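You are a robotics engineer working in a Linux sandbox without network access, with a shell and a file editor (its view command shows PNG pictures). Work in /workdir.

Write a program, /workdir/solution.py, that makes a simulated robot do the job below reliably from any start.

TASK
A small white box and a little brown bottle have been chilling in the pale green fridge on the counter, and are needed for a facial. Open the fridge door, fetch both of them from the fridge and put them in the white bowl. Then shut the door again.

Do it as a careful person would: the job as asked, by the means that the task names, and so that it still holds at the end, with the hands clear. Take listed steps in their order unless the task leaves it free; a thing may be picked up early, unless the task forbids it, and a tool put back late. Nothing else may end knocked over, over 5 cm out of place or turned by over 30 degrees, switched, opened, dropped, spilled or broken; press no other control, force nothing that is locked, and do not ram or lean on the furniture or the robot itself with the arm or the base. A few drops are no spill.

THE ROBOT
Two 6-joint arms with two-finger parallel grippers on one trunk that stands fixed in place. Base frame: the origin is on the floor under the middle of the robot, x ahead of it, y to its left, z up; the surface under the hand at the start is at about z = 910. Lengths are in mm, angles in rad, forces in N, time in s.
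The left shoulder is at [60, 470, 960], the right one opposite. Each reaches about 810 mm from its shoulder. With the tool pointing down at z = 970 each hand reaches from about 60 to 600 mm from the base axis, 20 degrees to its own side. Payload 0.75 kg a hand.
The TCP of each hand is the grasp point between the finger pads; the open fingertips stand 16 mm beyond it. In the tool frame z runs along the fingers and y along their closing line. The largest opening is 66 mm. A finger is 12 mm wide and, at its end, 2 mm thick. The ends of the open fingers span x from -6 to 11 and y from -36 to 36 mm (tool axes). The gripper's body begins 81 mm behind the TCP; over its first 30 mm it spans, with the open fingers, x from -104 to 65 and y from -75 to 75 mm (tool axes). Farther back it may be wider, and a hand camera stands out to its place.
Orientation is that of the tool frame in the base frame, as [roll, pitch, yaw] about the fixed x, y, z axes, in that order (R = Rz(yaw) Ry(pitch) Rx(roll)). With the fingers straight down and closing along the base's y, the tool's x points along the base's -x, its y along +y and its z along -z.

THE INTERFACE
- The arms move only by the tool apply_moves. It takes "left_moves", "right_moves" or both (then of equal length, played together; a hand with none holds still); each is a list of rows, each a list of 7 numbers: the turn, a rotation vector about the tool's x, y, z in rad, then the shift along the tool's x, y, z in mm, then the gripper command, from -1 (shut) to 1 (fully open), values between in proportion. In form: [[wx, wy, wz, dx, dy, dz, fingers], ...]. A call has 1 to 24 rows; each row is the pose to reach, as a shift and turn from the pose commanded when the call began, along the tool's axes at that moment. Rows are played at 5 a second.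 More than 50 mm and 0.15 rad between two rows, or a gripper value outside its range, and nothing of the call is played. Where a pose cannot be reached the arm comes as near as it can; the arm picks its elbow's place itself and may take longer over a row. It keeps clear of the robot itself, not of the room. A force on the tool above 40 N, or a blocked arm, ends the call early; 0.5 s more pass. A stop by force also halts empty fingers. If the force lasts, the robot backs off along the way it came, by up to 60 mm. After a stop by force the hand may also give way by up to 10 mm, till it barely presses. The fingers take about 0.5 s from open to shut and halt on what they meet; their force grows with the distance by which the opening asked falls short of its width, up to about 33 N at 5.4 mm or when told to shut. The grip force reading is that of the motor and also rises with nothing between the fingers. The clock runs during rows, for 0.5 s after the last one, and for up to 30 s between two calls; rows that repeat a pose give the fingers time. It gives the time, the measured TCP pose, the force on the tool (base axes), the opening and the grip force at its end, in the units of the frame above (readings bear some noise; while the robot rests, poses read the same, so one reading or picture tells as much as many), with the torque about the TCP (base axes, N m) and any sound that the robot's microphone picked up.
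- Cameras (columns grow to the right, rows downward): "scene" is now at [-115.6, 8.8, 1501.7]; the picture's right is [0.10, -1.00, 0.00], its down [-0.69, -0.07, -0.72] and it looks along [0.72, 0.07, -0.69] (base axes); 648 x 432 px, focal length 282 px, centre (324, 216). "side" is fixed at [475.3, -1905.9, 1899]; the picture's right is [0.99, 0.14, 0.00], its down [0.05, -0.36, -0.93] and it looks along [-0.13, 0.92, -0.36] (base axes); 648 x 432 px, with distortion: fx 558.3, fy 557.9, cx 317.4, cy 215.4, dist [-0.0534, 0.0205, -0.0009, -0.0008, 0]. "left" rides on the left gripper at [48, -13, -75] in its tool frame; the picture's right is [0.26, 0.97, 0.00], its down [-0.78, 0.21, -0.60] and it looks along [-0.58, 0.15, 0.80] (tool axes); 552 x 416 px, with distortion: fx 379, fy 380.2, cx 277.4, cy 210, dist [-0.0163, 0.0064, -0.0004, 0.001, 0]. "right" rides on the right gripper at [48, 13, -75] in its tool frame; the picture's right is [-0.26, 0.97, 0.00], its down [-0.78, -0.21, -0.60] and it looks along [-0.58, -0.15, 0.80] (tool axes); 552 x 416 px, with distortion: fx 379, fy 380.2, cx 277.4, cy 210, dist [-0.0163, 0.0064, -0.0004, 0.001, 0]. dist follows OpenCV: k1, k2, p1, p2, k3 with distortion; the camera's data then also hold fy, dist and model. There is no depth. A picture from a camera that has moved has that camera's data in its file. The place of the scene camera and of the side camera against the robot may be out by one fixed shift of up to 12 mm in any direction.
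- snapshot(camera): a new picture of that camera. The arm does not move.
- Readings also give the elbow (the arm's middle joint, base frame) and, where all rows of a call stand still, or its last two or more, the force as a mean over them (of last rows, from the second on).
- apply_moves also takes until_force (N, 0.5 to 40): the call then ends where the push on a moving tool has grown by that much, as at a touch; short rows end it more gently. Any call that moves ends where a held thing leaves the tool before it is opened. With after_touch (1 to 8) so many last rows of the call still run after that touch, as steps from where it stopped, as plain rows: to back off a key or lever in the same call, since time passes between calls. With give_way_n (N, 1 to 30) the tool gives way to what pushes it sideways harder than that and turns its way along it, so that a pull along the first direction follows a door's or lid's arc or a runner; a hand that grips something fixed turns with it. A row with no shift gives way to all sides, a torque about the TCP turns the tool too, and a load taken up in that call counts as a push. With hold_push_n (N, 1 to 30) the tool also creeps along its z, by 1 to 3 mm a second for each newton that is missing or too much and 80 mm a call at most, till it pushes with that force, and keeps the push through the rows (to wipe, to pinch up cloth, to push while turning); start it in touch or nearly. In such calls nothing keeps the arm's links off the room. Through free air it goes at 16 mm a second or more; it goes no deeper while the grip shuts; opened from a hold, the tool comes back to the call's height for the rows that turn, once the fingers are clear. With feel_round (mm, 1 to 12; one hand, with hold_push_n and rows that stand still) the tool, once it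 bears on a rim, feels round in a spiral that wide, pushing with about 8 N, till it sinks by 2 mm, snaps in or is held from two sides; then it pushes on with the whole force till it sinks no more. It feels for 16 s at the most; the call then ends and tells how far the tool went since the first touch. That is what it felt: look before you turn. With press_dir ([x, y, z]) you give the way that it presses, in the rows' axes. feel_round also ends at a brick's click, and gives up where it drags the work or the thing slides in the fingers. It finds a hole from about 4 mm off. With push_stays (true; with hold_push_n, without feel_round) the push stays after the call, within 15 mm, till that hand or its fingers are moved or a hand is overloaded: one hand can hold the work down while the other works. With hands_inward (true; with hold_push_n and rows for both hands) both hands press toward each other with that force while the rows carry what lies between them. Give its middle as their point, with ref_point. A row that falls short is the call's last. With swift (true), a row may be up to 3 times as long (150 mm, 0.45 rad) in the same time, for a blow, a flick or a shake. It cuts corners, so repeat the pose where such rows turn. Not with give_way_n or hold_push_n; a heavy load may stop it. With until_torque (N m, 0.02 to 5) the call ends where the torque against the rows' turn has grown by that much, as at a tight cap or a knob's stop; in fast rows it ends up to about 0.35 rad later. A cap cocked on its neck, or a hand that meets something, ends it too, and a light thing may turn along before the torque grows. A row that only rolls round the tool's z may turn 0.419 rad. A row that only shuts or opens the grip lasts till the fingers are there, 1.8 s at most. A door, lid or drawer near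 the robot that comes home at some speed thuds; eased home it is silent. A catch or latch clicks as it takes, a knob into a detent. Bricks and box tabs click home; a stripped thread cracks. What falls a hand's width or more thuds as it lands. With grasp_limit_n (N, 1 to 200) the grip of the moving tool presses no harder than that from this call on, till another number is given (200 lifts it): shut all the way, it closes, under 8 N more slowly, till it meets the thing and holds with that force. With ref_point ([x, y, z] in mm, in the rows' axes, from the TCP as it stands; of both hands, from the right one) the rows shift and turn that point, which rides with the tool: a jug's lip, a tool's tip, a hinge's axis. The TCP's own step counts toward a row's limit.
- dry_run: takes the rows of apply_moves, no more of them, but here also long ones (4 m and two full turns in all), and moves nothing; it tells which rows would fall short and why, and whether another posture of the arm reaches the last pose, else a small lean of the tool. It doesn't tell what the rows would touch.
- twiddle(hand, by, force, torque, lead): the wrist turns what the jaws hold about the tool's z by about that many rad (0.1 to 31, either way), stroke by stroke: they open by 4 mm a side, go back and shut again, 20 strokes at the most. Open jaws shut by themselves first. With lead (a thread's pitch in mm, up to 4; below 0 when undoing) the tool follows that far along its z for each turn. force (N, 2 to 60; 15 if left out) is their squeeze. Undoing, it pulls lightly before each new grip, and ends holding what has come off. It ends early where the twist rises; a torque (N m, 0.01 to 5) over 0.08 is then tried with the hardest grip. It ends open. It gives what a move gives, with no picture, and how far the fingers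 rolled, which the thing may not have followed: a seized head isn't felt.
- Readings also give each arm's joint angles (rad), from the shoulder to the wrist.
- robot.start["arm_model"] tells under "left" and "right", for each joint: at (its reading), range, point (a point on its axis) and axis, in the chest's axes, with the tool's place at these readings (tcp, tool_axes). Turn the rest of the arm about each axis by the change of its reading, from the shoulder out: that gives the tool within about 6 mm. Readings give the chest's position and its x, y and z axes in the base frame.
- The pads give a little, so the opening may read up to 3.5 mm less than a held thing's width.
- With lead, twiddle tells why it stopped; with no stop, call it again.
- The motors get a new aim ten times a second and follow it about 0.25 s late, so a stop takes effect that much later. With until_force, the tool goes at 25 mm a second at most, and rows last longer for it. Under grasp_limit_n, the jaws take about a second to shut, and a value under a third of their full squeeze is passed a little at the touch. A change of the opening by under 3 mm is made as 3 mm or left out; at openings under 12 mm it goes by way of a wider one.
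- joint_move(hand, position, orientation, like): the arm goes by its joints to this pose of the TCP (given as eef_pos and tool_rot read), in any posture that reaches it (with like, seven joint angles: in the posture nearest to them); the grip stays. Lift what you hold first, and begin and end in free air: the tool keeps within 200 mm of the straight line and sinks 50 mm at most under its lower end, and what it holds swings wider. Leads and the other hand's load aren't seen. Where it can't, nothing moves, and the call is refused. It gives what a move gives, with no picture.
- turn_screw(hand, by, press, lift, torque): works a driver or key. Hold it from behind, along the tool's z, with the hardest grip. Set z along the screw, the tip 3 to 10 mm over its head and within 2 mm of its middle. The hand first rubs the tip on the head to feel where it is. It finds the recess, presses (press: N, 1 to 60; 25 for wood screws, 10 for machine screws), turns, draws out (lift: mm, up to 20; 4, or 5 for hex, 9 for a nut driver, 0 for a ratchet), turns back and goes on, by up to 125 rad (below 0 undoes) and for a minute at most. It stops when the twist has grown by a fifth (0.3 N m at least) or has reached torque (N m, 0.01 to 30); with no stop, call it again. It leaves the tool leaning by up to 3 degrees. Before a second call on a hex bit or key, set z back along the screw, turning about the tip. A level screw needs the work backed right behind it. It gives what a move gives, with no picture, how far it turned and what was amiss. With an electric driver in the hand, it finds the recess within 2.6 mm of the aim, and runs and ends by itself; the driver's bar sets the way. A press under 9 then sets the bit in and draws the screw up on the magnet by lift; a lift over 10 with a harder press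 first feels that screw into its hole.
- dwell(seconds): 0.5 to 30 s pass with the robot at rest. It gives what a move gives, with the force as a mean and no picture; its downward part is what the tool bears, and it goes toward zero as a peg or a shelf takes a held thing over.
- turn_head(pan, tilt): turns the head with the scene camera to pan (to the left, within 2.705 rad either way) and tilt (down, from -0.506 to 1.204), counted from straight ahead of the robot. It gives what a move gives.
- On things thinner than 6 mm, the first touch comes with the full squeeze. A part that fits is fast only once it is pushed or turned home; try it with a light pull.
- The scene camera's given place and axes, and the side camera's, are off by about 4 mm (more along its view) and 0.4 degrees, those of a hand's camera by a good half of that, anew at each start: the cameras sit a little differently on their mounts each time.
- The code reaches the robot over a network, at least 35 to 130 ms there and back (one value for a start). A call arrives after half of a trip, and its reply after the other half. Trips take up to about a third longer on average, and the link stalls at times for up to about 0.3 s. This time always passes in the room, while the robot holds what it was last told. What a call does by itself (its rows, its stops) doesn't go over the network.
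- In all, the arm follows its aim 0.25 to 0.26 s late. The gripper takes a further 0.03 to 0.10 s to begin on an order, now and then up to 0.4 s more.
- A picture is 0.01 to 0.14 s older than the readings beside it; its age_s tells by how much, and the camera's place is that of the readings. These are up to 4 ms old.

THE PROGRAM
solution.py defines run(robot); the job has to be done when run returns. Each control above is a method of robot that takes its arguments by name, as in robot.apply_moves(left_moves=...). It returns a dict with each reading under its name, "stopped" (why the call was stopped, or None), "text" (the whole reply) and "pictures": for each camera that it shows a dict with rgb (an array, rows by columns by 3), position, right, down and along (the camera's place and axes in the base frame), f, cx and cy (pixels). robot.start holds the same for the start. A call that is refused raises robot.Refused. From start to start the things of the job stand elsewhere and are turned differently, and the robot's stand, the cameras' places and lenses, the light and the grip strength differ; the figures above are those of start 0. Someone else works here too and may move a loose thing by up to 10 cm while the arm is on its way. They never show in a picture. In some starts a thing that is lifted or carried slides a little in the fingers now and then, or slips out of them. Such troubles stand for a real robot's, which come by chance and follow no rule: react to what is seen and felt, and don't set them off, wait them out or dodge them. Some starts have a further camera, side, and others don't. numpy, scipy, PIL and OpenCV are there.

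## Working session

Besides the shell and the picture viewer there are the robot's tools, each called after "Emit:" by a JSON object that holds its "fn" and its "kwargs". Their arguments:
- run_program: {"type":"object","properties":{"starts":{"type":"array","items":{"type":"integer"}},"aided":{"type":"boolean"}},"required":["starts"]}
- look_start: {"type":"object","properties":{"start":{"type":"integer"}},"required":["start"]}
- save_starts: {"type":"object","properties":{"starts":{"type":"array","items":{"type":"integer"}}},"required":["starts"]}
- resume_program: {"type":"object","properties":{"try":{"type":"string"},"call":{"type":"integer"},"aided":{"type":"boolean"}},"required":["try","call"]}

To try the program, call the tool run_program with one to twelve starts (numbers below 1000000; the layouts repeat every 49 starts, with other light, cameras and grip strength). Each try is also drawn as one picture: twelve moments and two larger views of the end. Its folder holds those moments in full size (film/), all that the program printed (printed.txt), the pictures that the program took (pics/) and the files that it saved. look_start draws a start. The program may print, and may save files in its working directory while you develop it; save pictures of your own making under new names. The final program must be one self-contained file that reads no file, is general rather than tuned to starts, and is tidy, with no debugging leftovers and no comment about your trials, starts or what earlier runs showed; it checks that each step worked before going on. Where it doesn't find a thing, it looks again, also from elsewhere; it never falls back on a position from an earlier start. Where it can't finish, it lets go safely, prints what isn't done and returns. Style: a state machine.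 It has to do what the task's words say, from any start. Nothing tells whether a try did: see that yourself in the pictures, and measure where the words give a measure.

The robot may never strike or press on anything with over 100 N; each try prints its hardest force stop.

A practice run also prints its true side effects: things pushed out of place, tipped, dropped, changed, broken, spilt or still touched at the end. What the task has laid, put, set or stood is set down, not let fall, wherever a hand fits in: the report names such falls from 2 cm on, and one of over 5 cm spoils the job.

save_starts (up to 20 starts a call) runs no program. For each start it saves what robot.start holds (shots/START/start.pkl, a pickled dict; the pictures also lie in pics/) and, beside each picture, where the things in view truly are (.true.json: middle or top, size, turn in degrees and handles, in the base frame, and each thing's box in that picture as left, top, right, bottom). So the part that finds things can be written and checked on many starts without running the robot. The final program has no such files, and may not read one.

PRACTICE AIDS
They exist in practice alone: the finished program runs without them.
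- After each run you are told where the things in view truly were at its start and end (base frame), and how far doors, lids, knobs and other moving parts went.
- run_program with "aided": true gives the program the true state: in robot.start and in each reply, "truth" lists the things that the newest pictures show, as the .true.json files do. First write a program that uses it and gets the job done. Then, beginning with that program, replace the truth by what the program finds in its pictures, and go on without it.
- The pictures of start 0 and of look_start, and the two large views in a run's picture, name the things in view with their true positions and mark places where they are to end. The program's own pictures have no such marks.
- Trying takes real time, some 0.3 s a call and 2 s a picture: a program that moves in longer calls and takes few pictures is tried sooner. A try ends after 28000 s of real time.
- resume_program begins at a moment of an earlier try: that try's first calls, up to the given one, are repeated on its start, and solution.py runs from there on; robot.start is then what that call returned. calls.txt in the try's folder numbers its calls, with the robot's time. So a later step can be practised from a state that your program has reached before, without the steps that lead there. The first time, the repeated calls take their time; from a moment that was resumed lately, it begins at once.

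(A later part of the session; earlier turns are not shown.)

View /workdir/m.png

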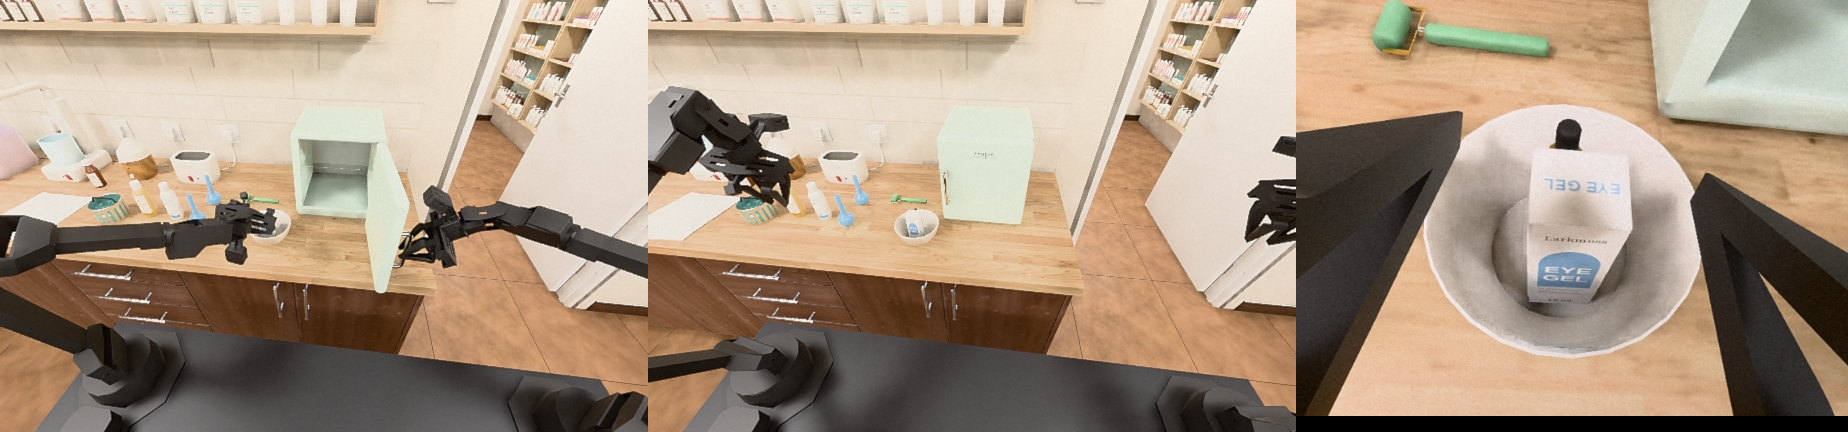

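Emit:
{"fn": "run_program", "kwargs": {"starts": [3319,3320,3321,3322,3323,3324,3325,3326,3327,3328,3329,3330]}}

```text
start 3319: the program ran to its end; ended at 210 s after 172 calls; force stops 0; side effects: none; picture: runs/085_start3319/film.png
truly, at the start (base frame, mm): skincare fridge door middle [563.0, 51.0, 1070.0], turned to 0.0 degrees (shut 0.0, open 115.0); manicure soak bowl middle [464.0, 318.0, 938.0], turned 69.0 degrees
truly, at the end (base frame, mm): skincare fridge door middle [554.0, 53.0, 1070.0], turned to 0.0 degrees (shut 0.0, open 115.0); manicure soak bowl middle [464.0, 318.0, 938.0], turned 69.0 degrees; eye gel box middle [447.0, 314.0, 966.0], turned 100.0 degrees; cooling globe middle [500.0, 510.0, 972.0], turned 90.0 degrees; coconut oil bottle middle [530.0, 610.0, 979.0], turned -90.0 degrees; almond oil bottle middle [530.0, 710.0, 979.0], turned -90.0 degrees; cooling globe middle [620.0, 510.0, 972.0], turned 90.0 degrees
truly, parts that move: skincare fridge door turns from 0 (shut) to 115 (open) degrees: 0 at the start, 0 to 101.5 on the way, 0 at the end; jade roller stone turns from 0 (shut) to 360 (open) degrees: 1.6 at the start, 1.6 to 1.6 on the way, 1.6 at the end; skincare fridge power switch turns from -10 (shut) to 10 (open) degrees: -10 at the start, -10 to -10 on the way, -10 at the end; massage oil warmer power switch turns from -10 (shut) to 10 (open) degrees: -10 at the start, -10 to -10 on the way, -10 at the end
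Both are in the bowl and the door is shut.

start 3320: the program ran to its end; ended at 172 s after 147 calls; force stops 0; side effects: none; picture: runs/085_start3320/film.png
truly, at the start (base frame, mm): skincare fridge door middle [463.0, -49.0, 1070.0], turned to 0.0 degrees (shut 0.0, open 115.0); manicure soak bowl middle [350.0, 259.0, 938.0], turned -55.0 degrees; cooling globe middle [400.0, 410.0, 972.0], turned 90.0 degrees; jade roller middle [550.0, 233.0, 918.0], turned 180.0 degrees; skincare fridge middle [620.0, -50.0, 1065.0], turned -90.0 degrees; jade roller stone middle [550.0, 295.0, 921.0], turned to 1.6 degrees (shut 0.0, open 360.0)
truly, at the end (base frame, mm): skincare fridge door middle [462.0, -49.0, 1070.0], turned to 0.0 degrees (shut 0.0, open 115.0); lavender oil bottle middle [377.0, 256.0, 960.0], turned 97.0 degrees; manicure soak bowl middle [350.0, 259.0, 938.0], turned -55.0 degrees; eye gel box middle [338.0, 263.0, 966.0], turned 89.0 degrees; coconut oil bottle middle [430.0, 510.0, 979.0], turned -90.0 degrees; cooling globe middle [400.0, 410.0, 972.0], turned 90.0 degrees; almond oil bottle middle [430.0, 610.0, 979.0], turned -90.0 degrees; cooling globe middle [520.0, 410.0, 972.0], turned 90.0 degrees; teal wax pot middle [400.0, 730.0, 954.0], turned 90.0 degrees; jade roller stone middle [550.0, 295.0, 921.0], turned to 1.6 degrees (shut 0.0, open 360.0)
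truly, parts that move: skincare fridge door turns from 0 (shut) to 115 (open) degrees: 0 at the start, 0 to 97.3 on the way, 0 at the end; jade roller stone turns from 0 (shut) to 360 (open) degrees: 1.6 at the start, 1.6 to 1.6 on the way, 1.6 at the end; massage oil warmer power switch turns from -10 (shut) to 10 (open) degrees: -10 at the start, -10 to -10 on the way, -10 at the end; skincare fridge power switch turns from -10 (shut) to 10 (open) degrees: -10 at the start, -10 to -10 on the way, -10 at the end
Both are in the bowl and the door is shut.

start 3321: the program ran to its end; ended at 205 s after 162 calls; force stops 0; side effects: none; picture: runs/085_start3321/film.png
truly, at the start (base frame, mm): skincare fridge door middle [513.0, 1.0, 1070.0], turned to 0.0 degrees (shut 0.0, open 115.0); manicure soak bowl middle [487.0, 308.0, 938.0], turned 2.0 degrees; cooling globe middle [450.0, 460.0, 972.0], turned 90.0 degrees
truly, at the end (base frame, mm): skincare fridge door middle [511.0, 0.0, 1070.0], turned to 0.0 degrees (shut 0.0, open 115.0); lavender oil bottle middle [540.0, 295.0, 956.0], turned 134.0 degrees; manicure soak bowl middle [495.0, 303.0, 938.0], turned -6.0 degrees; eye gel box middle [499.0, 322.0, 958.0], turned 23.0 degrees; cooling globe middle [450.0, 460.0, 972.0], turned 90.0 degrees; coconut oil bottle middle [480.0, 560.0, 979.0], turned -90.0 degrees; almond oil bottle middle [480.0, 660.0, 979.0], turned -90.0 degrees; cooling globe middle [570.0, 460.0, 972.0], turned 90.0 degrees; jade roller stone middle [600.0, 345.0, 921.0], turned to 1.6 degrees (shut 0.0, open 360.0)
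truly, parts that move: skincare fridge door turns from 0 (shut) to 115 (open) degrees: 0 at the start, 0 to 96.5 on the way, 0 at the end; jade roller stone turns from 0 (shut) to 360 (open) degrees: 1.6 at the start, 1.6 to 1.6 on the way, 1.6 at the end; massage oil warmer power switch turns from -10 (shut) to 10 (open) degrees: -10 at the start, -10 to -10 on the way, -10 at the end
Both are in the bowl and the door is shut.

start 3322: the program ran to its end; ended at 209 s after 170 calls; force stops 0; side effects: none; picture: runs/085_start3322/film.png
truly, at the start (base frame, mm): skincare fridge door middle [563.0, 1.0, 1070.0], turned to 0.0 degrees (shut 0.0, open 115.0); manicure soak bowl middle [410.0, 309.0, 938.0], turned 121.0 degrees
truly, at the end (base frame, mm): skincare fridge door middle [562.0, 2.0, 1070.0], turned to 0.0 degrees (shut 0.0, open 115.0); lavender oil bottle middle [431.0, 300.0, 961.0], turned 105.0 degrees; manicure soak bowl middle [410.0, 309.0, 938.0], turned 121.0 degrees; eye gel box middle [391.0, 301.0, 966.0], turned 95.0 degrees; cooling globe middle [500.0, 460.0, 972.0], turned 90.0 degrees; coconut oil bottle middle [530.0, 560.0, 979.0], turned -90.0 degrees; almond oil bottle middle [530.0, 660.0, 979.0], turned -90.0 degrees; cooling globe middle [620.0, 460.0, 972.0], turned 90.0 degrees
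truly, parts that move: skincare fridge door turns from 0 (shut) to 115 (open) degrees: 0 at the start, 0 to 96.7 on the way, 0 at the end; jade roller stone turns from 0 (shut) to 360 (open) degrees: 1.6 at the start, 1.6 to 1.6 on the way, 1.6 at the end; skincare fridge power switch turns from -10 (shut) to 10 (open) degrees: -10 at the start, -10 to -10 on the way, -10 at the end; massage oil warmer power switch turns from -10 (shut) to 10 (open) degrees: -10 at the start, -10 to -10 on the way, -10 at the end
Both are in the bowl and the door is shut.

start 3323: the program ran to its end; ended at 206 s after 177 calls; force stops 0; side effects: none; picture: runs/085_start3323/film.png
truly, at the start (base frame, mm): skincare fridge door middle [563.0, 51.0, 1070.0], turned to 0.0 degrees (shut 0.0, open 115.0); manicure soak bowl middle [482.0, 227.0, 938.0], turned 106.0 degrees; cooling globe middle [500.0, 510.0, 972.0], turned 90.0 degrees
truly, at the end (base frame, mm): skincare fridge door middle [554.0, 55.0, 1070.0], turned to 0.0 degrees (shut 0.0, open 115.0); manicure soak bowl middle [476.0, 254.0, 938.0], turned 108.0 degrees; eye gel box middle [463.0, 249.0, 966.0], turned 96.0 degrees; cooling globe middle [500.0, 510.0, 972.0], turned 90.0 degrees; coconut oil bottle middle [530.0, 610.0, 979.0], turned -90.0 degrees; almond oil bottle middle [530.0, 710.0, 979.0], turned -90.0 degrees; cooling globe middle [620.0, 510.0, 972.0], turned 90.0 degrees
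truly, parts that move: skincare fridge door turns from 0 (shut) to 115 (open) degrees: 0 at the start, 0 to 100.9 on the way, 0 at the end; jade roller stone turns from 0 (shut) to 360 (open) degrees: 1.6 at the start, 1.6 to 1.6 on the way, 1.6 at the end
Both are in the bowl and the door is shut.

start 3324: the program ran to its end; ended at 175 s after 148 calls; force stops 0; side effects: none; picture: runs/085_start3324/film.png
truly, at the start (base frame, mm): skincare fridge door middle [463.0, -49.0, 1070.0], turned to 0.0 degrees (shut 0.0, open 115.0); manicure soak bowl middle [300.0, 212.0, 938.0], turned 47.0 degrees; coconut oil bottle middle [430.0, 510.0, 979.0], turned -90.0 degrees; cooling globe middle [400.0, 410.0, 972.0], turned 90.0 degrees; almond oil bottle middle [430.0, 610.0, 979.0], turned -90.0 degrees; cooling globe middle [520.0, 410.0, 972.0], turned 90.0 degrees; skincare fridge power switch middle [530.0, -189.0, 960.0], turned to -10.0 degrees (shut -10.0, open 10.0); teal wax pot middle [400.0, 730.0, 954.0], turned 90.0 degrees; skincare fridge middle [620.0, -50.0, 1065.0], turned -90.0 degrees; jade roller stone middle [550.0, 295.0, 921.0], turned to 1.6 degrees (shut 0.0, open 360.0); massage oil warmer power switch middle [626.0, 555.0, 945.0], turned to -10.0 degrees (shut -10.0, open 10.0); jade roller middle [550.0, 233.0, 918.0], turned 180.0 degrees; massage oil warmer middle [680.0, 550.0, 965.0], turned -90.0 degrees
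truly, at the end (base frame, mm): skincare fridge door middle [462.0, -50.0, 1070.0], turned to 0.0 degrees (shut 0.0, open 115.0); lavender oil bottle middle [321.0, 203.0, 960.0], turned 83.0 degrees; manicure soak bowl middle [300.0, 212.0, 938.0], turned 47.0 degrees; eye gel box middle [281.0, 216.0, 966.0], turned 75.0 degrees; coconut oil bottle middle [430.0, 510.0, 979.0], turned -90.0 degrees; cooling globe middle [400.0, 410.0, 972.0], turned 90.0 degrees; almond oil bottle middle [430.0, 610.0, 979.0], turned -90.0 degrees; cooling globe middle [520.0, 410.0, 972.0], turned 90.0 degrees; teal wax pot middle [400.0, 730.0, 954.0], turned 90.0 degrees; jade roller stone middle [550.0, 295.0, 921.0], turned to 1.6 degrees (shut 0.0, open 360.0); skincare fridge power switch middle [530.0, -190.0, 960.0], turned to -10.0 degrees (shut -10.0, open 10.0)
truly, parts that move: skincare fridge door turns from 0 (shut) to 115 (open) degrees: 0 at the start, 0 to 96.8 on the way, 0 at the end; skincare fridge power switch turns from -10 (shut) to 10 (open) degrees: -10 at the start, -10 to -10 on the way, -10 at the end; jade roller stone turns from 0 (shut) to 360 (open) degrees: 1.6 at the start, 1.6 to 1.6 on the way, 1.6 at the end; massage oil warmer power switch turns from -10 (shut) to 10 (open) degrees: -10 at the start, -10 to -10 on the way, -10 at the end
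Both are in the bowl and the door is shut.

start 3325: the program ran to its end; ended at 173 s after 144 calls; force stops 0; side effects: none; picture: runs/085_start3325/film.png
truly, at the start (base frame, mm): skincare fridge door middle [463.0, -49.0, 1070.0], turned to 0.0 degrees (shut 0.0, open 115.0); manicure soak bowl middle [329.0, 162.0, 938.0], turned -165.0 degrees; coconut oil bottle middle [430.0, 510.0, 979.0], turned -90.0 degrees; cooling globe middle [400.0, 410.0, 972.0], turned 90.0 degrees; almond oil bottle middle [430.0, 610.0, 979.0], turned -90.0 degrees; cooling globe middle [520.0, 410.0, 972.0], turned 90.0 degrees; teal wax pot middle [400.0, 730.0, 954.0], turned 90.0 degrees; skincare fridge middle [620.0, -50.0, 1065.0], turned -90.0 degrees; jade roller stone middle [550.0, 295.0, 921.0], turned to 1.6 degrees (shut 0.0, open 360.0); massage oil warmer power switch middle [626.0, 555.0, 945.0], turned to -10.0 degrees (shut -10.0, open 10.0); jade roller middle [550.0, 233.0, 918.0], turned 180.0 degrees; massage oil warmer middle [680.0, 550.0, 965.0], turned -90.0 degrees
truly, at the end (base frame, mm): skincare fridge door middle [461.0, -47.0, 1070.0], turned to 0.0 degrees (shut 0.0, open 115.0); lavender oil bottle middle [349.0, 153.0, 961.0], turned 85.0 degrees; manicure soak bowl middle [329.0, 162.0, 938.0], turned -165.0 degrees; eye gel box middle [312.0, 163.0, 966.0], turned 85.0 degrees; coconut oil bottle middle [430.0, 510.0, 979.0], turned -90.0 degrees; cooling globe middle [400.0, 410.0, 972.0], turned 90.0 degrees; almond oil bottle middle [430.0, 610.0, 979.0], turned -90.0 degrees; cooling globe middle [520.0, 410.0, 972.0], turned 90.0 degrees; teal wax pot middle [400.0, 730.0, 954.0], turned 90.0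 degrees; jade roller stone middle [550.0, 295.0, 921.0], turned to 1.6 degrees (shut 0.0, open 360.0)
truly, parts that move: skincare fridge door turns from 0 (shut) to 115 (open) degrees: 0 at the start, 0 to 96.3 on the way, 0 at the end; jade roller stone turns from 0 (shut) to 360 (open) degrees: 1.6 at the start, 1.6 to 1.6 on the way, 1.6 at the end; massage oil warmer power switch turns from -10 (shut) to 10 (open) degrees: -10 at the start, -10 to -10 on the way, -10 at the end; skincare fridge power switch turns from -10 (shut) to 10 (open) degrees: -10 at the start, -10 to -10 on the way, -10 at the end
Both are in the bowl and the door is shut.

start 3326: the program ran to its end; ended at 167 s after 145 calls; force stops 0; side effects: none; picture: runs/085_start3326/film.png
truly, at the start (base frame, mm): skincare fridge door middle [463.0, -49.0, 1070.0], turned to 0.0 degrees (shut 0.0, open 115.0); manicure soak bowl middle [340.0, 258.0, 938.0], turned 77.0 degrees; coconut oil bottle middle [430.0, 510.0, 979.0], turned -90.0 degrees; cooling globe middle [400.0, 410.0, 972.0], turned 90.0 degrees; almond oil bottle middle [430.0, 610.0, 979.0], turned -90.0 degrees; cooling globe middle [520.0, 410.0, 972.0], turned 90.0 degrees; skincare fridge power switch middle [530.0, -189.0, 960.0], turned to -10.0 degrees (shut -10.0, open 10.0); teal wax pot middle [400.0, 730.0, 954.0], turned 90.0 degrees; jade roller stone middle [550.0, 295.0, 921.0], turned to 1.6 degrees (shut 0.0, open 360.0); skincare fridge middle [620.0, -50.0, 1065.0], turned -90.0 degrees; massage oil warmer power switch middle [626.0, 555.0, 945.0], turned to -10.0 degrees (shut -10.0, open 10.0); jade roller middle [550.0, 233.0, 918.0], turned -180.0 degrees; massage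 oil warmer middle [680.0, 550.0, 965.0], turned -90.0 degrees
truly, at the end (base frame, mm): skincare fridge door middle [462.0, -49.0, 1070.0], turned to 0.0 degrees (shut 0.0, open 115.0); lavender oil bottle middle [364.0, 255.0, 960.0], turned 94.0 degrees; manicure soak bowl middle [340.0, 258.0, 938.0], turned 77.0 degrees; eye gel box middle [326.0, 258.0, 966.0], turned 87.0 degrees; coconut oil bottle middle [430.0, 510.0, 979.0], turned -90.0 degrees; cooling globe middle [400.0, 410.0, 972.0], turned 90.0 degrees; almond oil bottle middle [430.0, 610.0, 979.0], turned -90.0 degrees; cooling globe middle [520.0, 410.0, 972.0], turned 90.0 degrees; teal wax pot middle [400.0, 730.0, 954.0], turned 90.0 degrees; jade roller stone middle [550.0, 295.0, 921.0], turned to 1.6 degrees (shut 0.0, open 360.0); skincare fridge power switch middle [530.0, -189.0, 960.0], turned to -10.0 degrees (shut -10.0, open 10.0)
truly, parts that move: skincare fridge door turns from 0 (shut) to 115 (open) degrees: 0 at the start, 0 to 95 on the way, 0 at the end; skincare fridge power switch turns from -10 (shut) to 10 (open) degrees: -10 at the start, -10 to -10 on the way, -10 at the end; jade roller stone turns from 0 (shut) to 360 (open) degrees: 1.6 at the start, 1.6 to 1.6 on the way, 1.6 at the end; massage oil warmer power switch turns from -10 (shut) to 10 (open) degrees: -10 at the start, -10 to -10 on the way, -10 at the end
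Both are in the bowl and the door is shut.

start 3327: the program ran to its end; ended at 187 s after 157 calls; force stops 3, the hardest at 40 N; side effects: none; picture: runs/085_start3327/film.png
truly, at the start (base frame, mm): skincare fridge door middle [513.0, -99.0, 1070.0], turned to 0.0 degrees (shut 0.0, open 115.0); manicure soak bowl middle [376.0, 141.0, 938.0], turned -4.0 degrees; coconut oil bottle middle [480.0, 460.0, 979.0], turned -90.0 degrees; almond oil bottle middle [480.0, 560.0, 979.0], turned -90.0 degrees; cooling globe middle [450.0, 360.0, 972.0], turned 90.0 degrees; teal wax pot middle [450.0, 680.0, 954.0], turned 90.0 degrees; cooling globe middle [570.0, 360.0, 972.0], turned 90.0 degrees; skincare fridge power switch middle [580.0, -239.0, 960.0], turned to -10.0 degrees (shut -10.0, open 10.0); massage oil warmer power switch middle [676.0, 505.0, 945.0], turned to -10.0 degrees (shut -10.0, open 10.0); jade roller stone middle [600.0, 245.0, 921.0], turned to 1.6 degrees (shut 0.0, open 360.0)
truly, at the end (base frame, mm): skincare fridge door middle [511.0, -98.0, 1070.0], turned to 0.0 degrees (shut 0.0, open 115.0); lavender oil bottle middle [396.0, 129.0, 960.0], turned 85.0 degrees; manicure soak bowl middle [376.0, 141.0, 938.0], turned -4.0 degrees; eye gel box middle [360.0, 138.0, 966.0], turned 106.0 degrees; coconut oil bottle middle [480.0, 460.0, 979.0], turned -90.0 degrees; cooling globe middle [450.0, 360.0, 972.0], turned 90.0 degrees; almond oil bottle middle [480.0, 560.0, 979.0], turned -90.0 degrees; teal wax pot middle [450.0, 680.0, 954.0], turned 90.0 degrees; cooling globe middle [570.0, 360.0, 972.0], turned 90.0 degrees; skincare fridge power switch middle [578.0, -238.0, 960.0], turned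 to -10.0 degrees (shut -10.0, open 10.0)
truly, parts that move: skincare fridge door turns from 0 (shut) to 115 (open) degrees: 0 at the start, 0 to 99.1 on the way, 0 at the end; skincare fridge power switch turns from -10 (shut) to 10 (open) degrees: -10 at the start, -10 to -10 on the way, -10 at the end; massage oil warmer power switch turns from -10 (shut) to 10 (open) degrees: -10 at the start, -10 to -10 on the way, -10 at the end; jade roller stone turns from 0 (shut) to 360 (open) degrees: 1.6 at the start, 1.6 to 1.6 on the way, 1.6 at the end
Both are in the bowl and the door is shut.

start 3328: the program ran to its end; ended at 174 s after 143 calls; force stops 0; side effects: none; picture: runs/085_start3328/film.png
truly, at the start (base frame, mm): skincare fridge door middle [463.0, -49.0, 1070.0], turned to 0.0 degrees (shut 0.0, open 115.0); manicure soak bowl middle [336.0, 200.0, 938.0], turned -145.0 degrees; coconut oil bottle middle [430.0, 510.0, 979.0], turned -90.0 degrees; cooling globe middle [400.0, 410.0, 972.0], turned 90.0 degrees; almond oil bottle middle [430.0, 610.0, 979.0], turned -90.0 degrees; cooling globe middle [520.0, 410.0, 972.0], turned 90.0 degrees; teal wax pot middle [400.0, 730.0, 954.0], turned 90.0 degrees; skincare fridge middle [620.0, -50.0, 1065.0], turned -90.0 degrees; jade roller stone middle [550.0, 295.0, 921.0], turned to 1.6 degrees (shut 0.0, open 360.0); massage oil warmer power switch middle [626.0, 555.0, 945.0], turned to -10.0 degrees (shut -10.0, open 10.0); jade roller middle [550.0, 233.0, 918.0], turned 180.0 degrees; massage oil warmer middle [680.0, 550.0, 965.0], turned -90.0 degrees
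truly, at the end (base frame, mm): skincare fridge door middle [458.0, -48.0, 1070.0], turned to 0.0 degrees (shut 0.0, open 115.0); lavender oil bottle middle [356.0, 190.0, 961.0], turned 88.0 degrees; manicure soak bowl middle [336.0, 200.0, 938.0], turned -145.0 degrees; eye gel box middle [316.0, 198.0, 966.0], turned 92.0 degrees; coconut oil bottle middle [430.0, 510.0, 979.0], turned -90.0 degrees; cooling globe middle [400.0, 410.0, 972.0], turned 90.0 degrees; almond oil bottle middle [430.0, 610.0, 979.0], turned -90.0 degrees; cooling globe middle [520.0, 410.0, 972.0], turned 90.0 degrees; teal wax pot middle [400.0, 730.0, 954.0], turned 90.0 degrees; jade roller stone middle [550.0, 295.0, 921.0], turned to 1.6 degrees (shut 0.0, open 360.0)
truly, parts that move: skincare fridge door turns from 0 (shut) to 115 (open) degrees: 0 at the start, 0 to 98.9 on the way, 0 at the end; jade roller stone turns from 0 (shut) to 360 (open) degrees: 1.6 at the start, 1.6 to 1.6 on the way, 1.6 at the end; massage oil warmer power switch turns from -10 (shut) to 10 (open) degrees: -10 at the start, -10 to -10 on the way, -10 at the end; skincare fridge power switch turns from -10 (shut) to 10 (open) degrees: -10 at the start, -10 to -10 on the way, -10 at the end
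Both are in the bowl and the door is shut.

start 3329: the program ran to its end; ended at 176 s after 144 calls; force stops 0; side effects: none; picture: runs/085_start3329/film.png
truly, at the start (base frame, mm): skincare fridge door middle [463.0, -49.0, 1070.0], turned to 0.0 degrees (shut 0.0, open 115.0); manicure soak bowl middle [429.0, 246.0, 938.0], turned -179.0 degrees; coconut oil bottle middle [430.0, 510.0, 979.0], turned -90.0 degrees; cooling globe middle [400.0, 410.0, 972.0], turned 90.0 degrees; almond oil bottle middle [430.0, 610.0, 979.0], turned -90.0 degrees; cooling globe middle [520.0, 410.0, 972.0], turned 90.0 degrees; teal wax pot middle [400.0, 730.0, 954.0], turned 90.0 degrees; skincare fridge middle [620.0, -50.0, 1065.0], turned -90.0 degrees; jade roller stone middle [550.0, 295.0, 921.0], turned to 1.6 degrees (shut 0.0, open 360.0); massage oil warmer power switch middle [626.0, 555.0, 945.0], turned to -10.0 degrees (shut -10.0, open 10.0); jade roller middle [550.0, 233.0, 918.0], turned -180.0 degrees; massage oil warmer middle [680.0, 550.0, 965.0], turned -90.0 degrees
truly, at the end (base frame, mm): skincare fridge door middle [462.0, -49.0, 1070.0], turned to 0.0 degrees (shut 0.0, open 115.0); lavender oil bottle middle [446.0, 248.0, 961.0], turned 102.0 degrees; manicure soak bowl middle [429.0, 246.0, 938.0], turned -179.0 degrees; eye gel box middle [409.0, 245.0, 966.0], turned 106.0 degrees; coconut oil bottle middle [430.0, 510.0, 979.0], turned -90.0 degrees; cooling globe middle [400.0, 410.0, 972.0], turned 90.0 degrees; almond oil bottle middle [430.0, 610.0, 979.0], turned -90.0 degrees; cooling globe middle [520.0, 410.0, 972.0], turned 90.0 degrees; teal wax pot middle [400.0, 730.0, 954.0], turned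 90.0 degrees; jade roller stone middle [550.0, 295.0, 921.0], turned to 1.6 degrees (shut 0.0, open 360.0)
truly, parts that move: skincare fridge door turns from 0 (shut) to 115 (open) degrees: 0 at the start, 0 to 97.4 on the way, 0 at the end; jade roller stone turns from 0 (shut) to 360 (open) degrees: 1.6 at the start, 1.6 to 1.6 on the way, 1.6 at the end; massage oil warmer power switch turns from -10 (shut) to 10 (open) degrees: -10 at the start, -10 to -10 on the way, -10 at the end
Both are in the bowl and the door is shut.

start 3330: the program ran to its end; ended at 208 s after 165 calls; force stops 0; side effects: none; picture: runs/085_start3330/film.png
truly, at the start (base frame, mm): skincare fridge door middle [513.0, 1.0, 1070.0], turned to 0.0 degrees (shut 0.0, open 115.0); manicure soak bowl middle [381.0, 234.0, 938.0], turned 129.0 degrees; skincare fridge power switch middle [580.0, -139.0, 960.0], turned to -10.0 degrees (shut -10.0, open 10.0); cooling globe middle [450.0, 460.0, 972.0], turned 90.0 degrees
truly, at the end (base frame, mm): skincare fridge door middle [512.0, 2.0, 1070.0], turned to 0.0 degrees (shut 0.0, open 115.0); lavender oil bottle middle [401.0, 230.0, 961.0], turned 95.0 degrees; manicure soak bowl middle [381.0, 234.0, 938.0], turned 129.0 degrees; eye gel box middle [361.0, 232.0, 966.0], turned 96.0 degrees; cooling globe middle [450.0, 460.0, 972.0], turned 90.0 degrees; coconut oil bottle middle [480.0, 560.0, 979.0], turned -90.0 degrees; almond oil bottle middle [480.0, 660.0, 979.0], turned -90.0 degrees; cooling globe middle [570.0, 460.0, 972.0], turned 90.0 degrees; jade roller stone middle [600.0, 345.0, 921.0], turned to 1.6 degrees (shut 0.0, open 360.0)
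truly, parts that move: skincare fridge door turns from 0 (shut) to 115 (open) degrees: 0 at the start, 0 to 97.2 on the way, 0 at the end; skincare fridge power switch turns from -10 (shut) to 10 (open) degrees: -10 at the start, -10 to -10 on the way, -10 at the end; jade roller stone turns from 0 (shut) to 360 (open) degrees: 1.6 at the start, 1.6 to 1.6 on the way, 1.6 at the end
Both are in the bowl and the door is shut.
```

```bash
cd /workdir && for s in 3319 3321 3323; do echo $s; ls runs/085_start$s/pics | grep png | tail -12 | tr '\n' ' '; echo; done; grep -n -i "stop" runs/085_start3327/calls.txt | cut -c1-260 | head; cat endpic.py | head -40
```

```text
3319
138_scene.png 139_left.png 141_scene.png 142_left.png 150_scene.png 151_left.png 155_scene.png 166_scene.png 169_left.png 172_left.png 174_left.png 194_scene.png 
3321
131_scene.png 132_left.png 134_scene.png 135_left.png 143_scene.png 144_left.png 148_scene.png 159_scene.png 162_left.png 167_left.png 171_left.png 183_scene.png 
3323
143_scene.png 144_left.png 146_scene.png 147_left.png 155_scene.png 156_left.png 160_scene.png 171_scene.png 174_left.png 176_left.png 179_left.png 197_scene.png 
import sys,glob,cv2,numpy as np
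ims=[]
for r in sys.argv[1:]:
    fs=sorted(glob.glob('runs/%s/pics/*_left.png'%r))
    # last look into the bowl: the left picture with most blue label pixels among the last six
    def blue(f):
        i=cv2.imread(f).astype(int); return ((i[...,0]-i[...,2])>25)[100:,100:450].sum()
    for f in [max(fs[-5:],key=blue), sorted(glob.glob('runs/%s/pics/*_scene.png'%r))[-1]]:
        im=cv2.imread(f)
        if 'scene' in f: im=im[120:340,130:424]
        im=cv2.resize(im,(552,416)); cv2.putText(im,r[4:]+' '+f.split('/')[-1],(4,16),0,0.5,(0,0,255),1); ims.append(im)
cv2.imwrite('m.png',np.vstack([np.hstack(ims[i:i+2]) for i in range(0,len(ims),2)]))
```

```bash
cd /workdir && python3 - <<'E'
from PIL import Image
fs=['3319/pics/151_left','3321/pics/144_left','3323/pics/156_left']
W=Image.new('RGB',(552*3,416))
for i,f in enumerate(fs):
    W.paste(Image.open('runs/085_start'+f+'.png').convert('RGB'),(552*i,0))
W.save('m.png')
E
```

```text
(no output)
```

View /workdir/m.png

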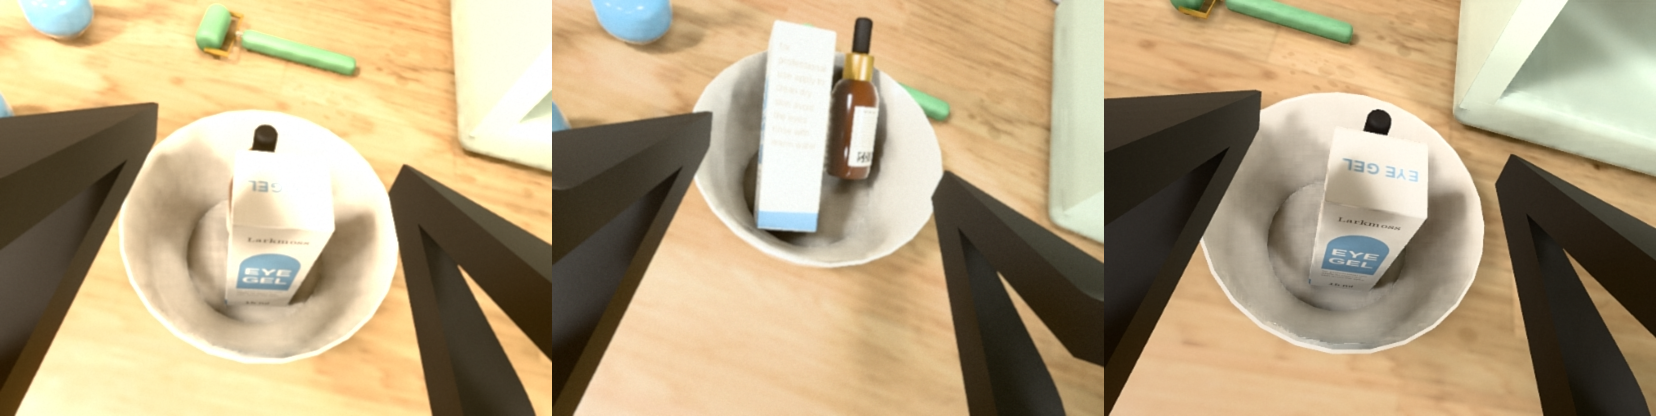

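```bash
cd /workdir && cmp solution.py final_082.py && cmp solution.py runs/085_start3330/solution.py && echo identical && wc -l solution.py && python3 -m py_compile solution.py && grep -n -E "^import|^from" solution.py; echo ---; grep -n -i -E "open\(|pickle|imwrite|imread|\.save|np\.load|truth|debug|DEV|trial|start [0-9]|run [0-9]|TODO" solution.py; echo ---; grep -n "print(" solution.py; echo ---; sed -n 1,30p solution.py
```

```text
identical
1527 solution.py
7:import copy
8:from collections import Counter
10:import cv2
11:import numpy as np
12:from scipy.ndimage import gaussian_filter1d
13:from scipy.spatial.transform import Rotation
---
---
1498:        print('Not done: ' + '; '.join(undone) if undone else 'Both are in the bowl and the door is shut.')
1526:            print(f'{state}: {trouble}')
---
"""Fetch the bottle and the box from the little fridge, stand them in the bowl, shut the door.

The head camera finds things roughly; each hand then finds them again with its own camera,
because a hand truly lies some way from where its motors say it is. Lengths are in mm and
angles in degrees.
"""
import copy
from collections import Counter

import cv2
import numpy as np
from scipy.ndimage import gaussian_filter1d
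from scipy.spatial.transform import Rotation


# ---------------------------------------------------------------- geometry

def vec(*values):
    return np.array(values, float)


def unit(v):
    return v / np.linalg.norm(v)


def flat(v):
    return vec(v[0], v[1], 0)


def turn(axis, degrees):
```

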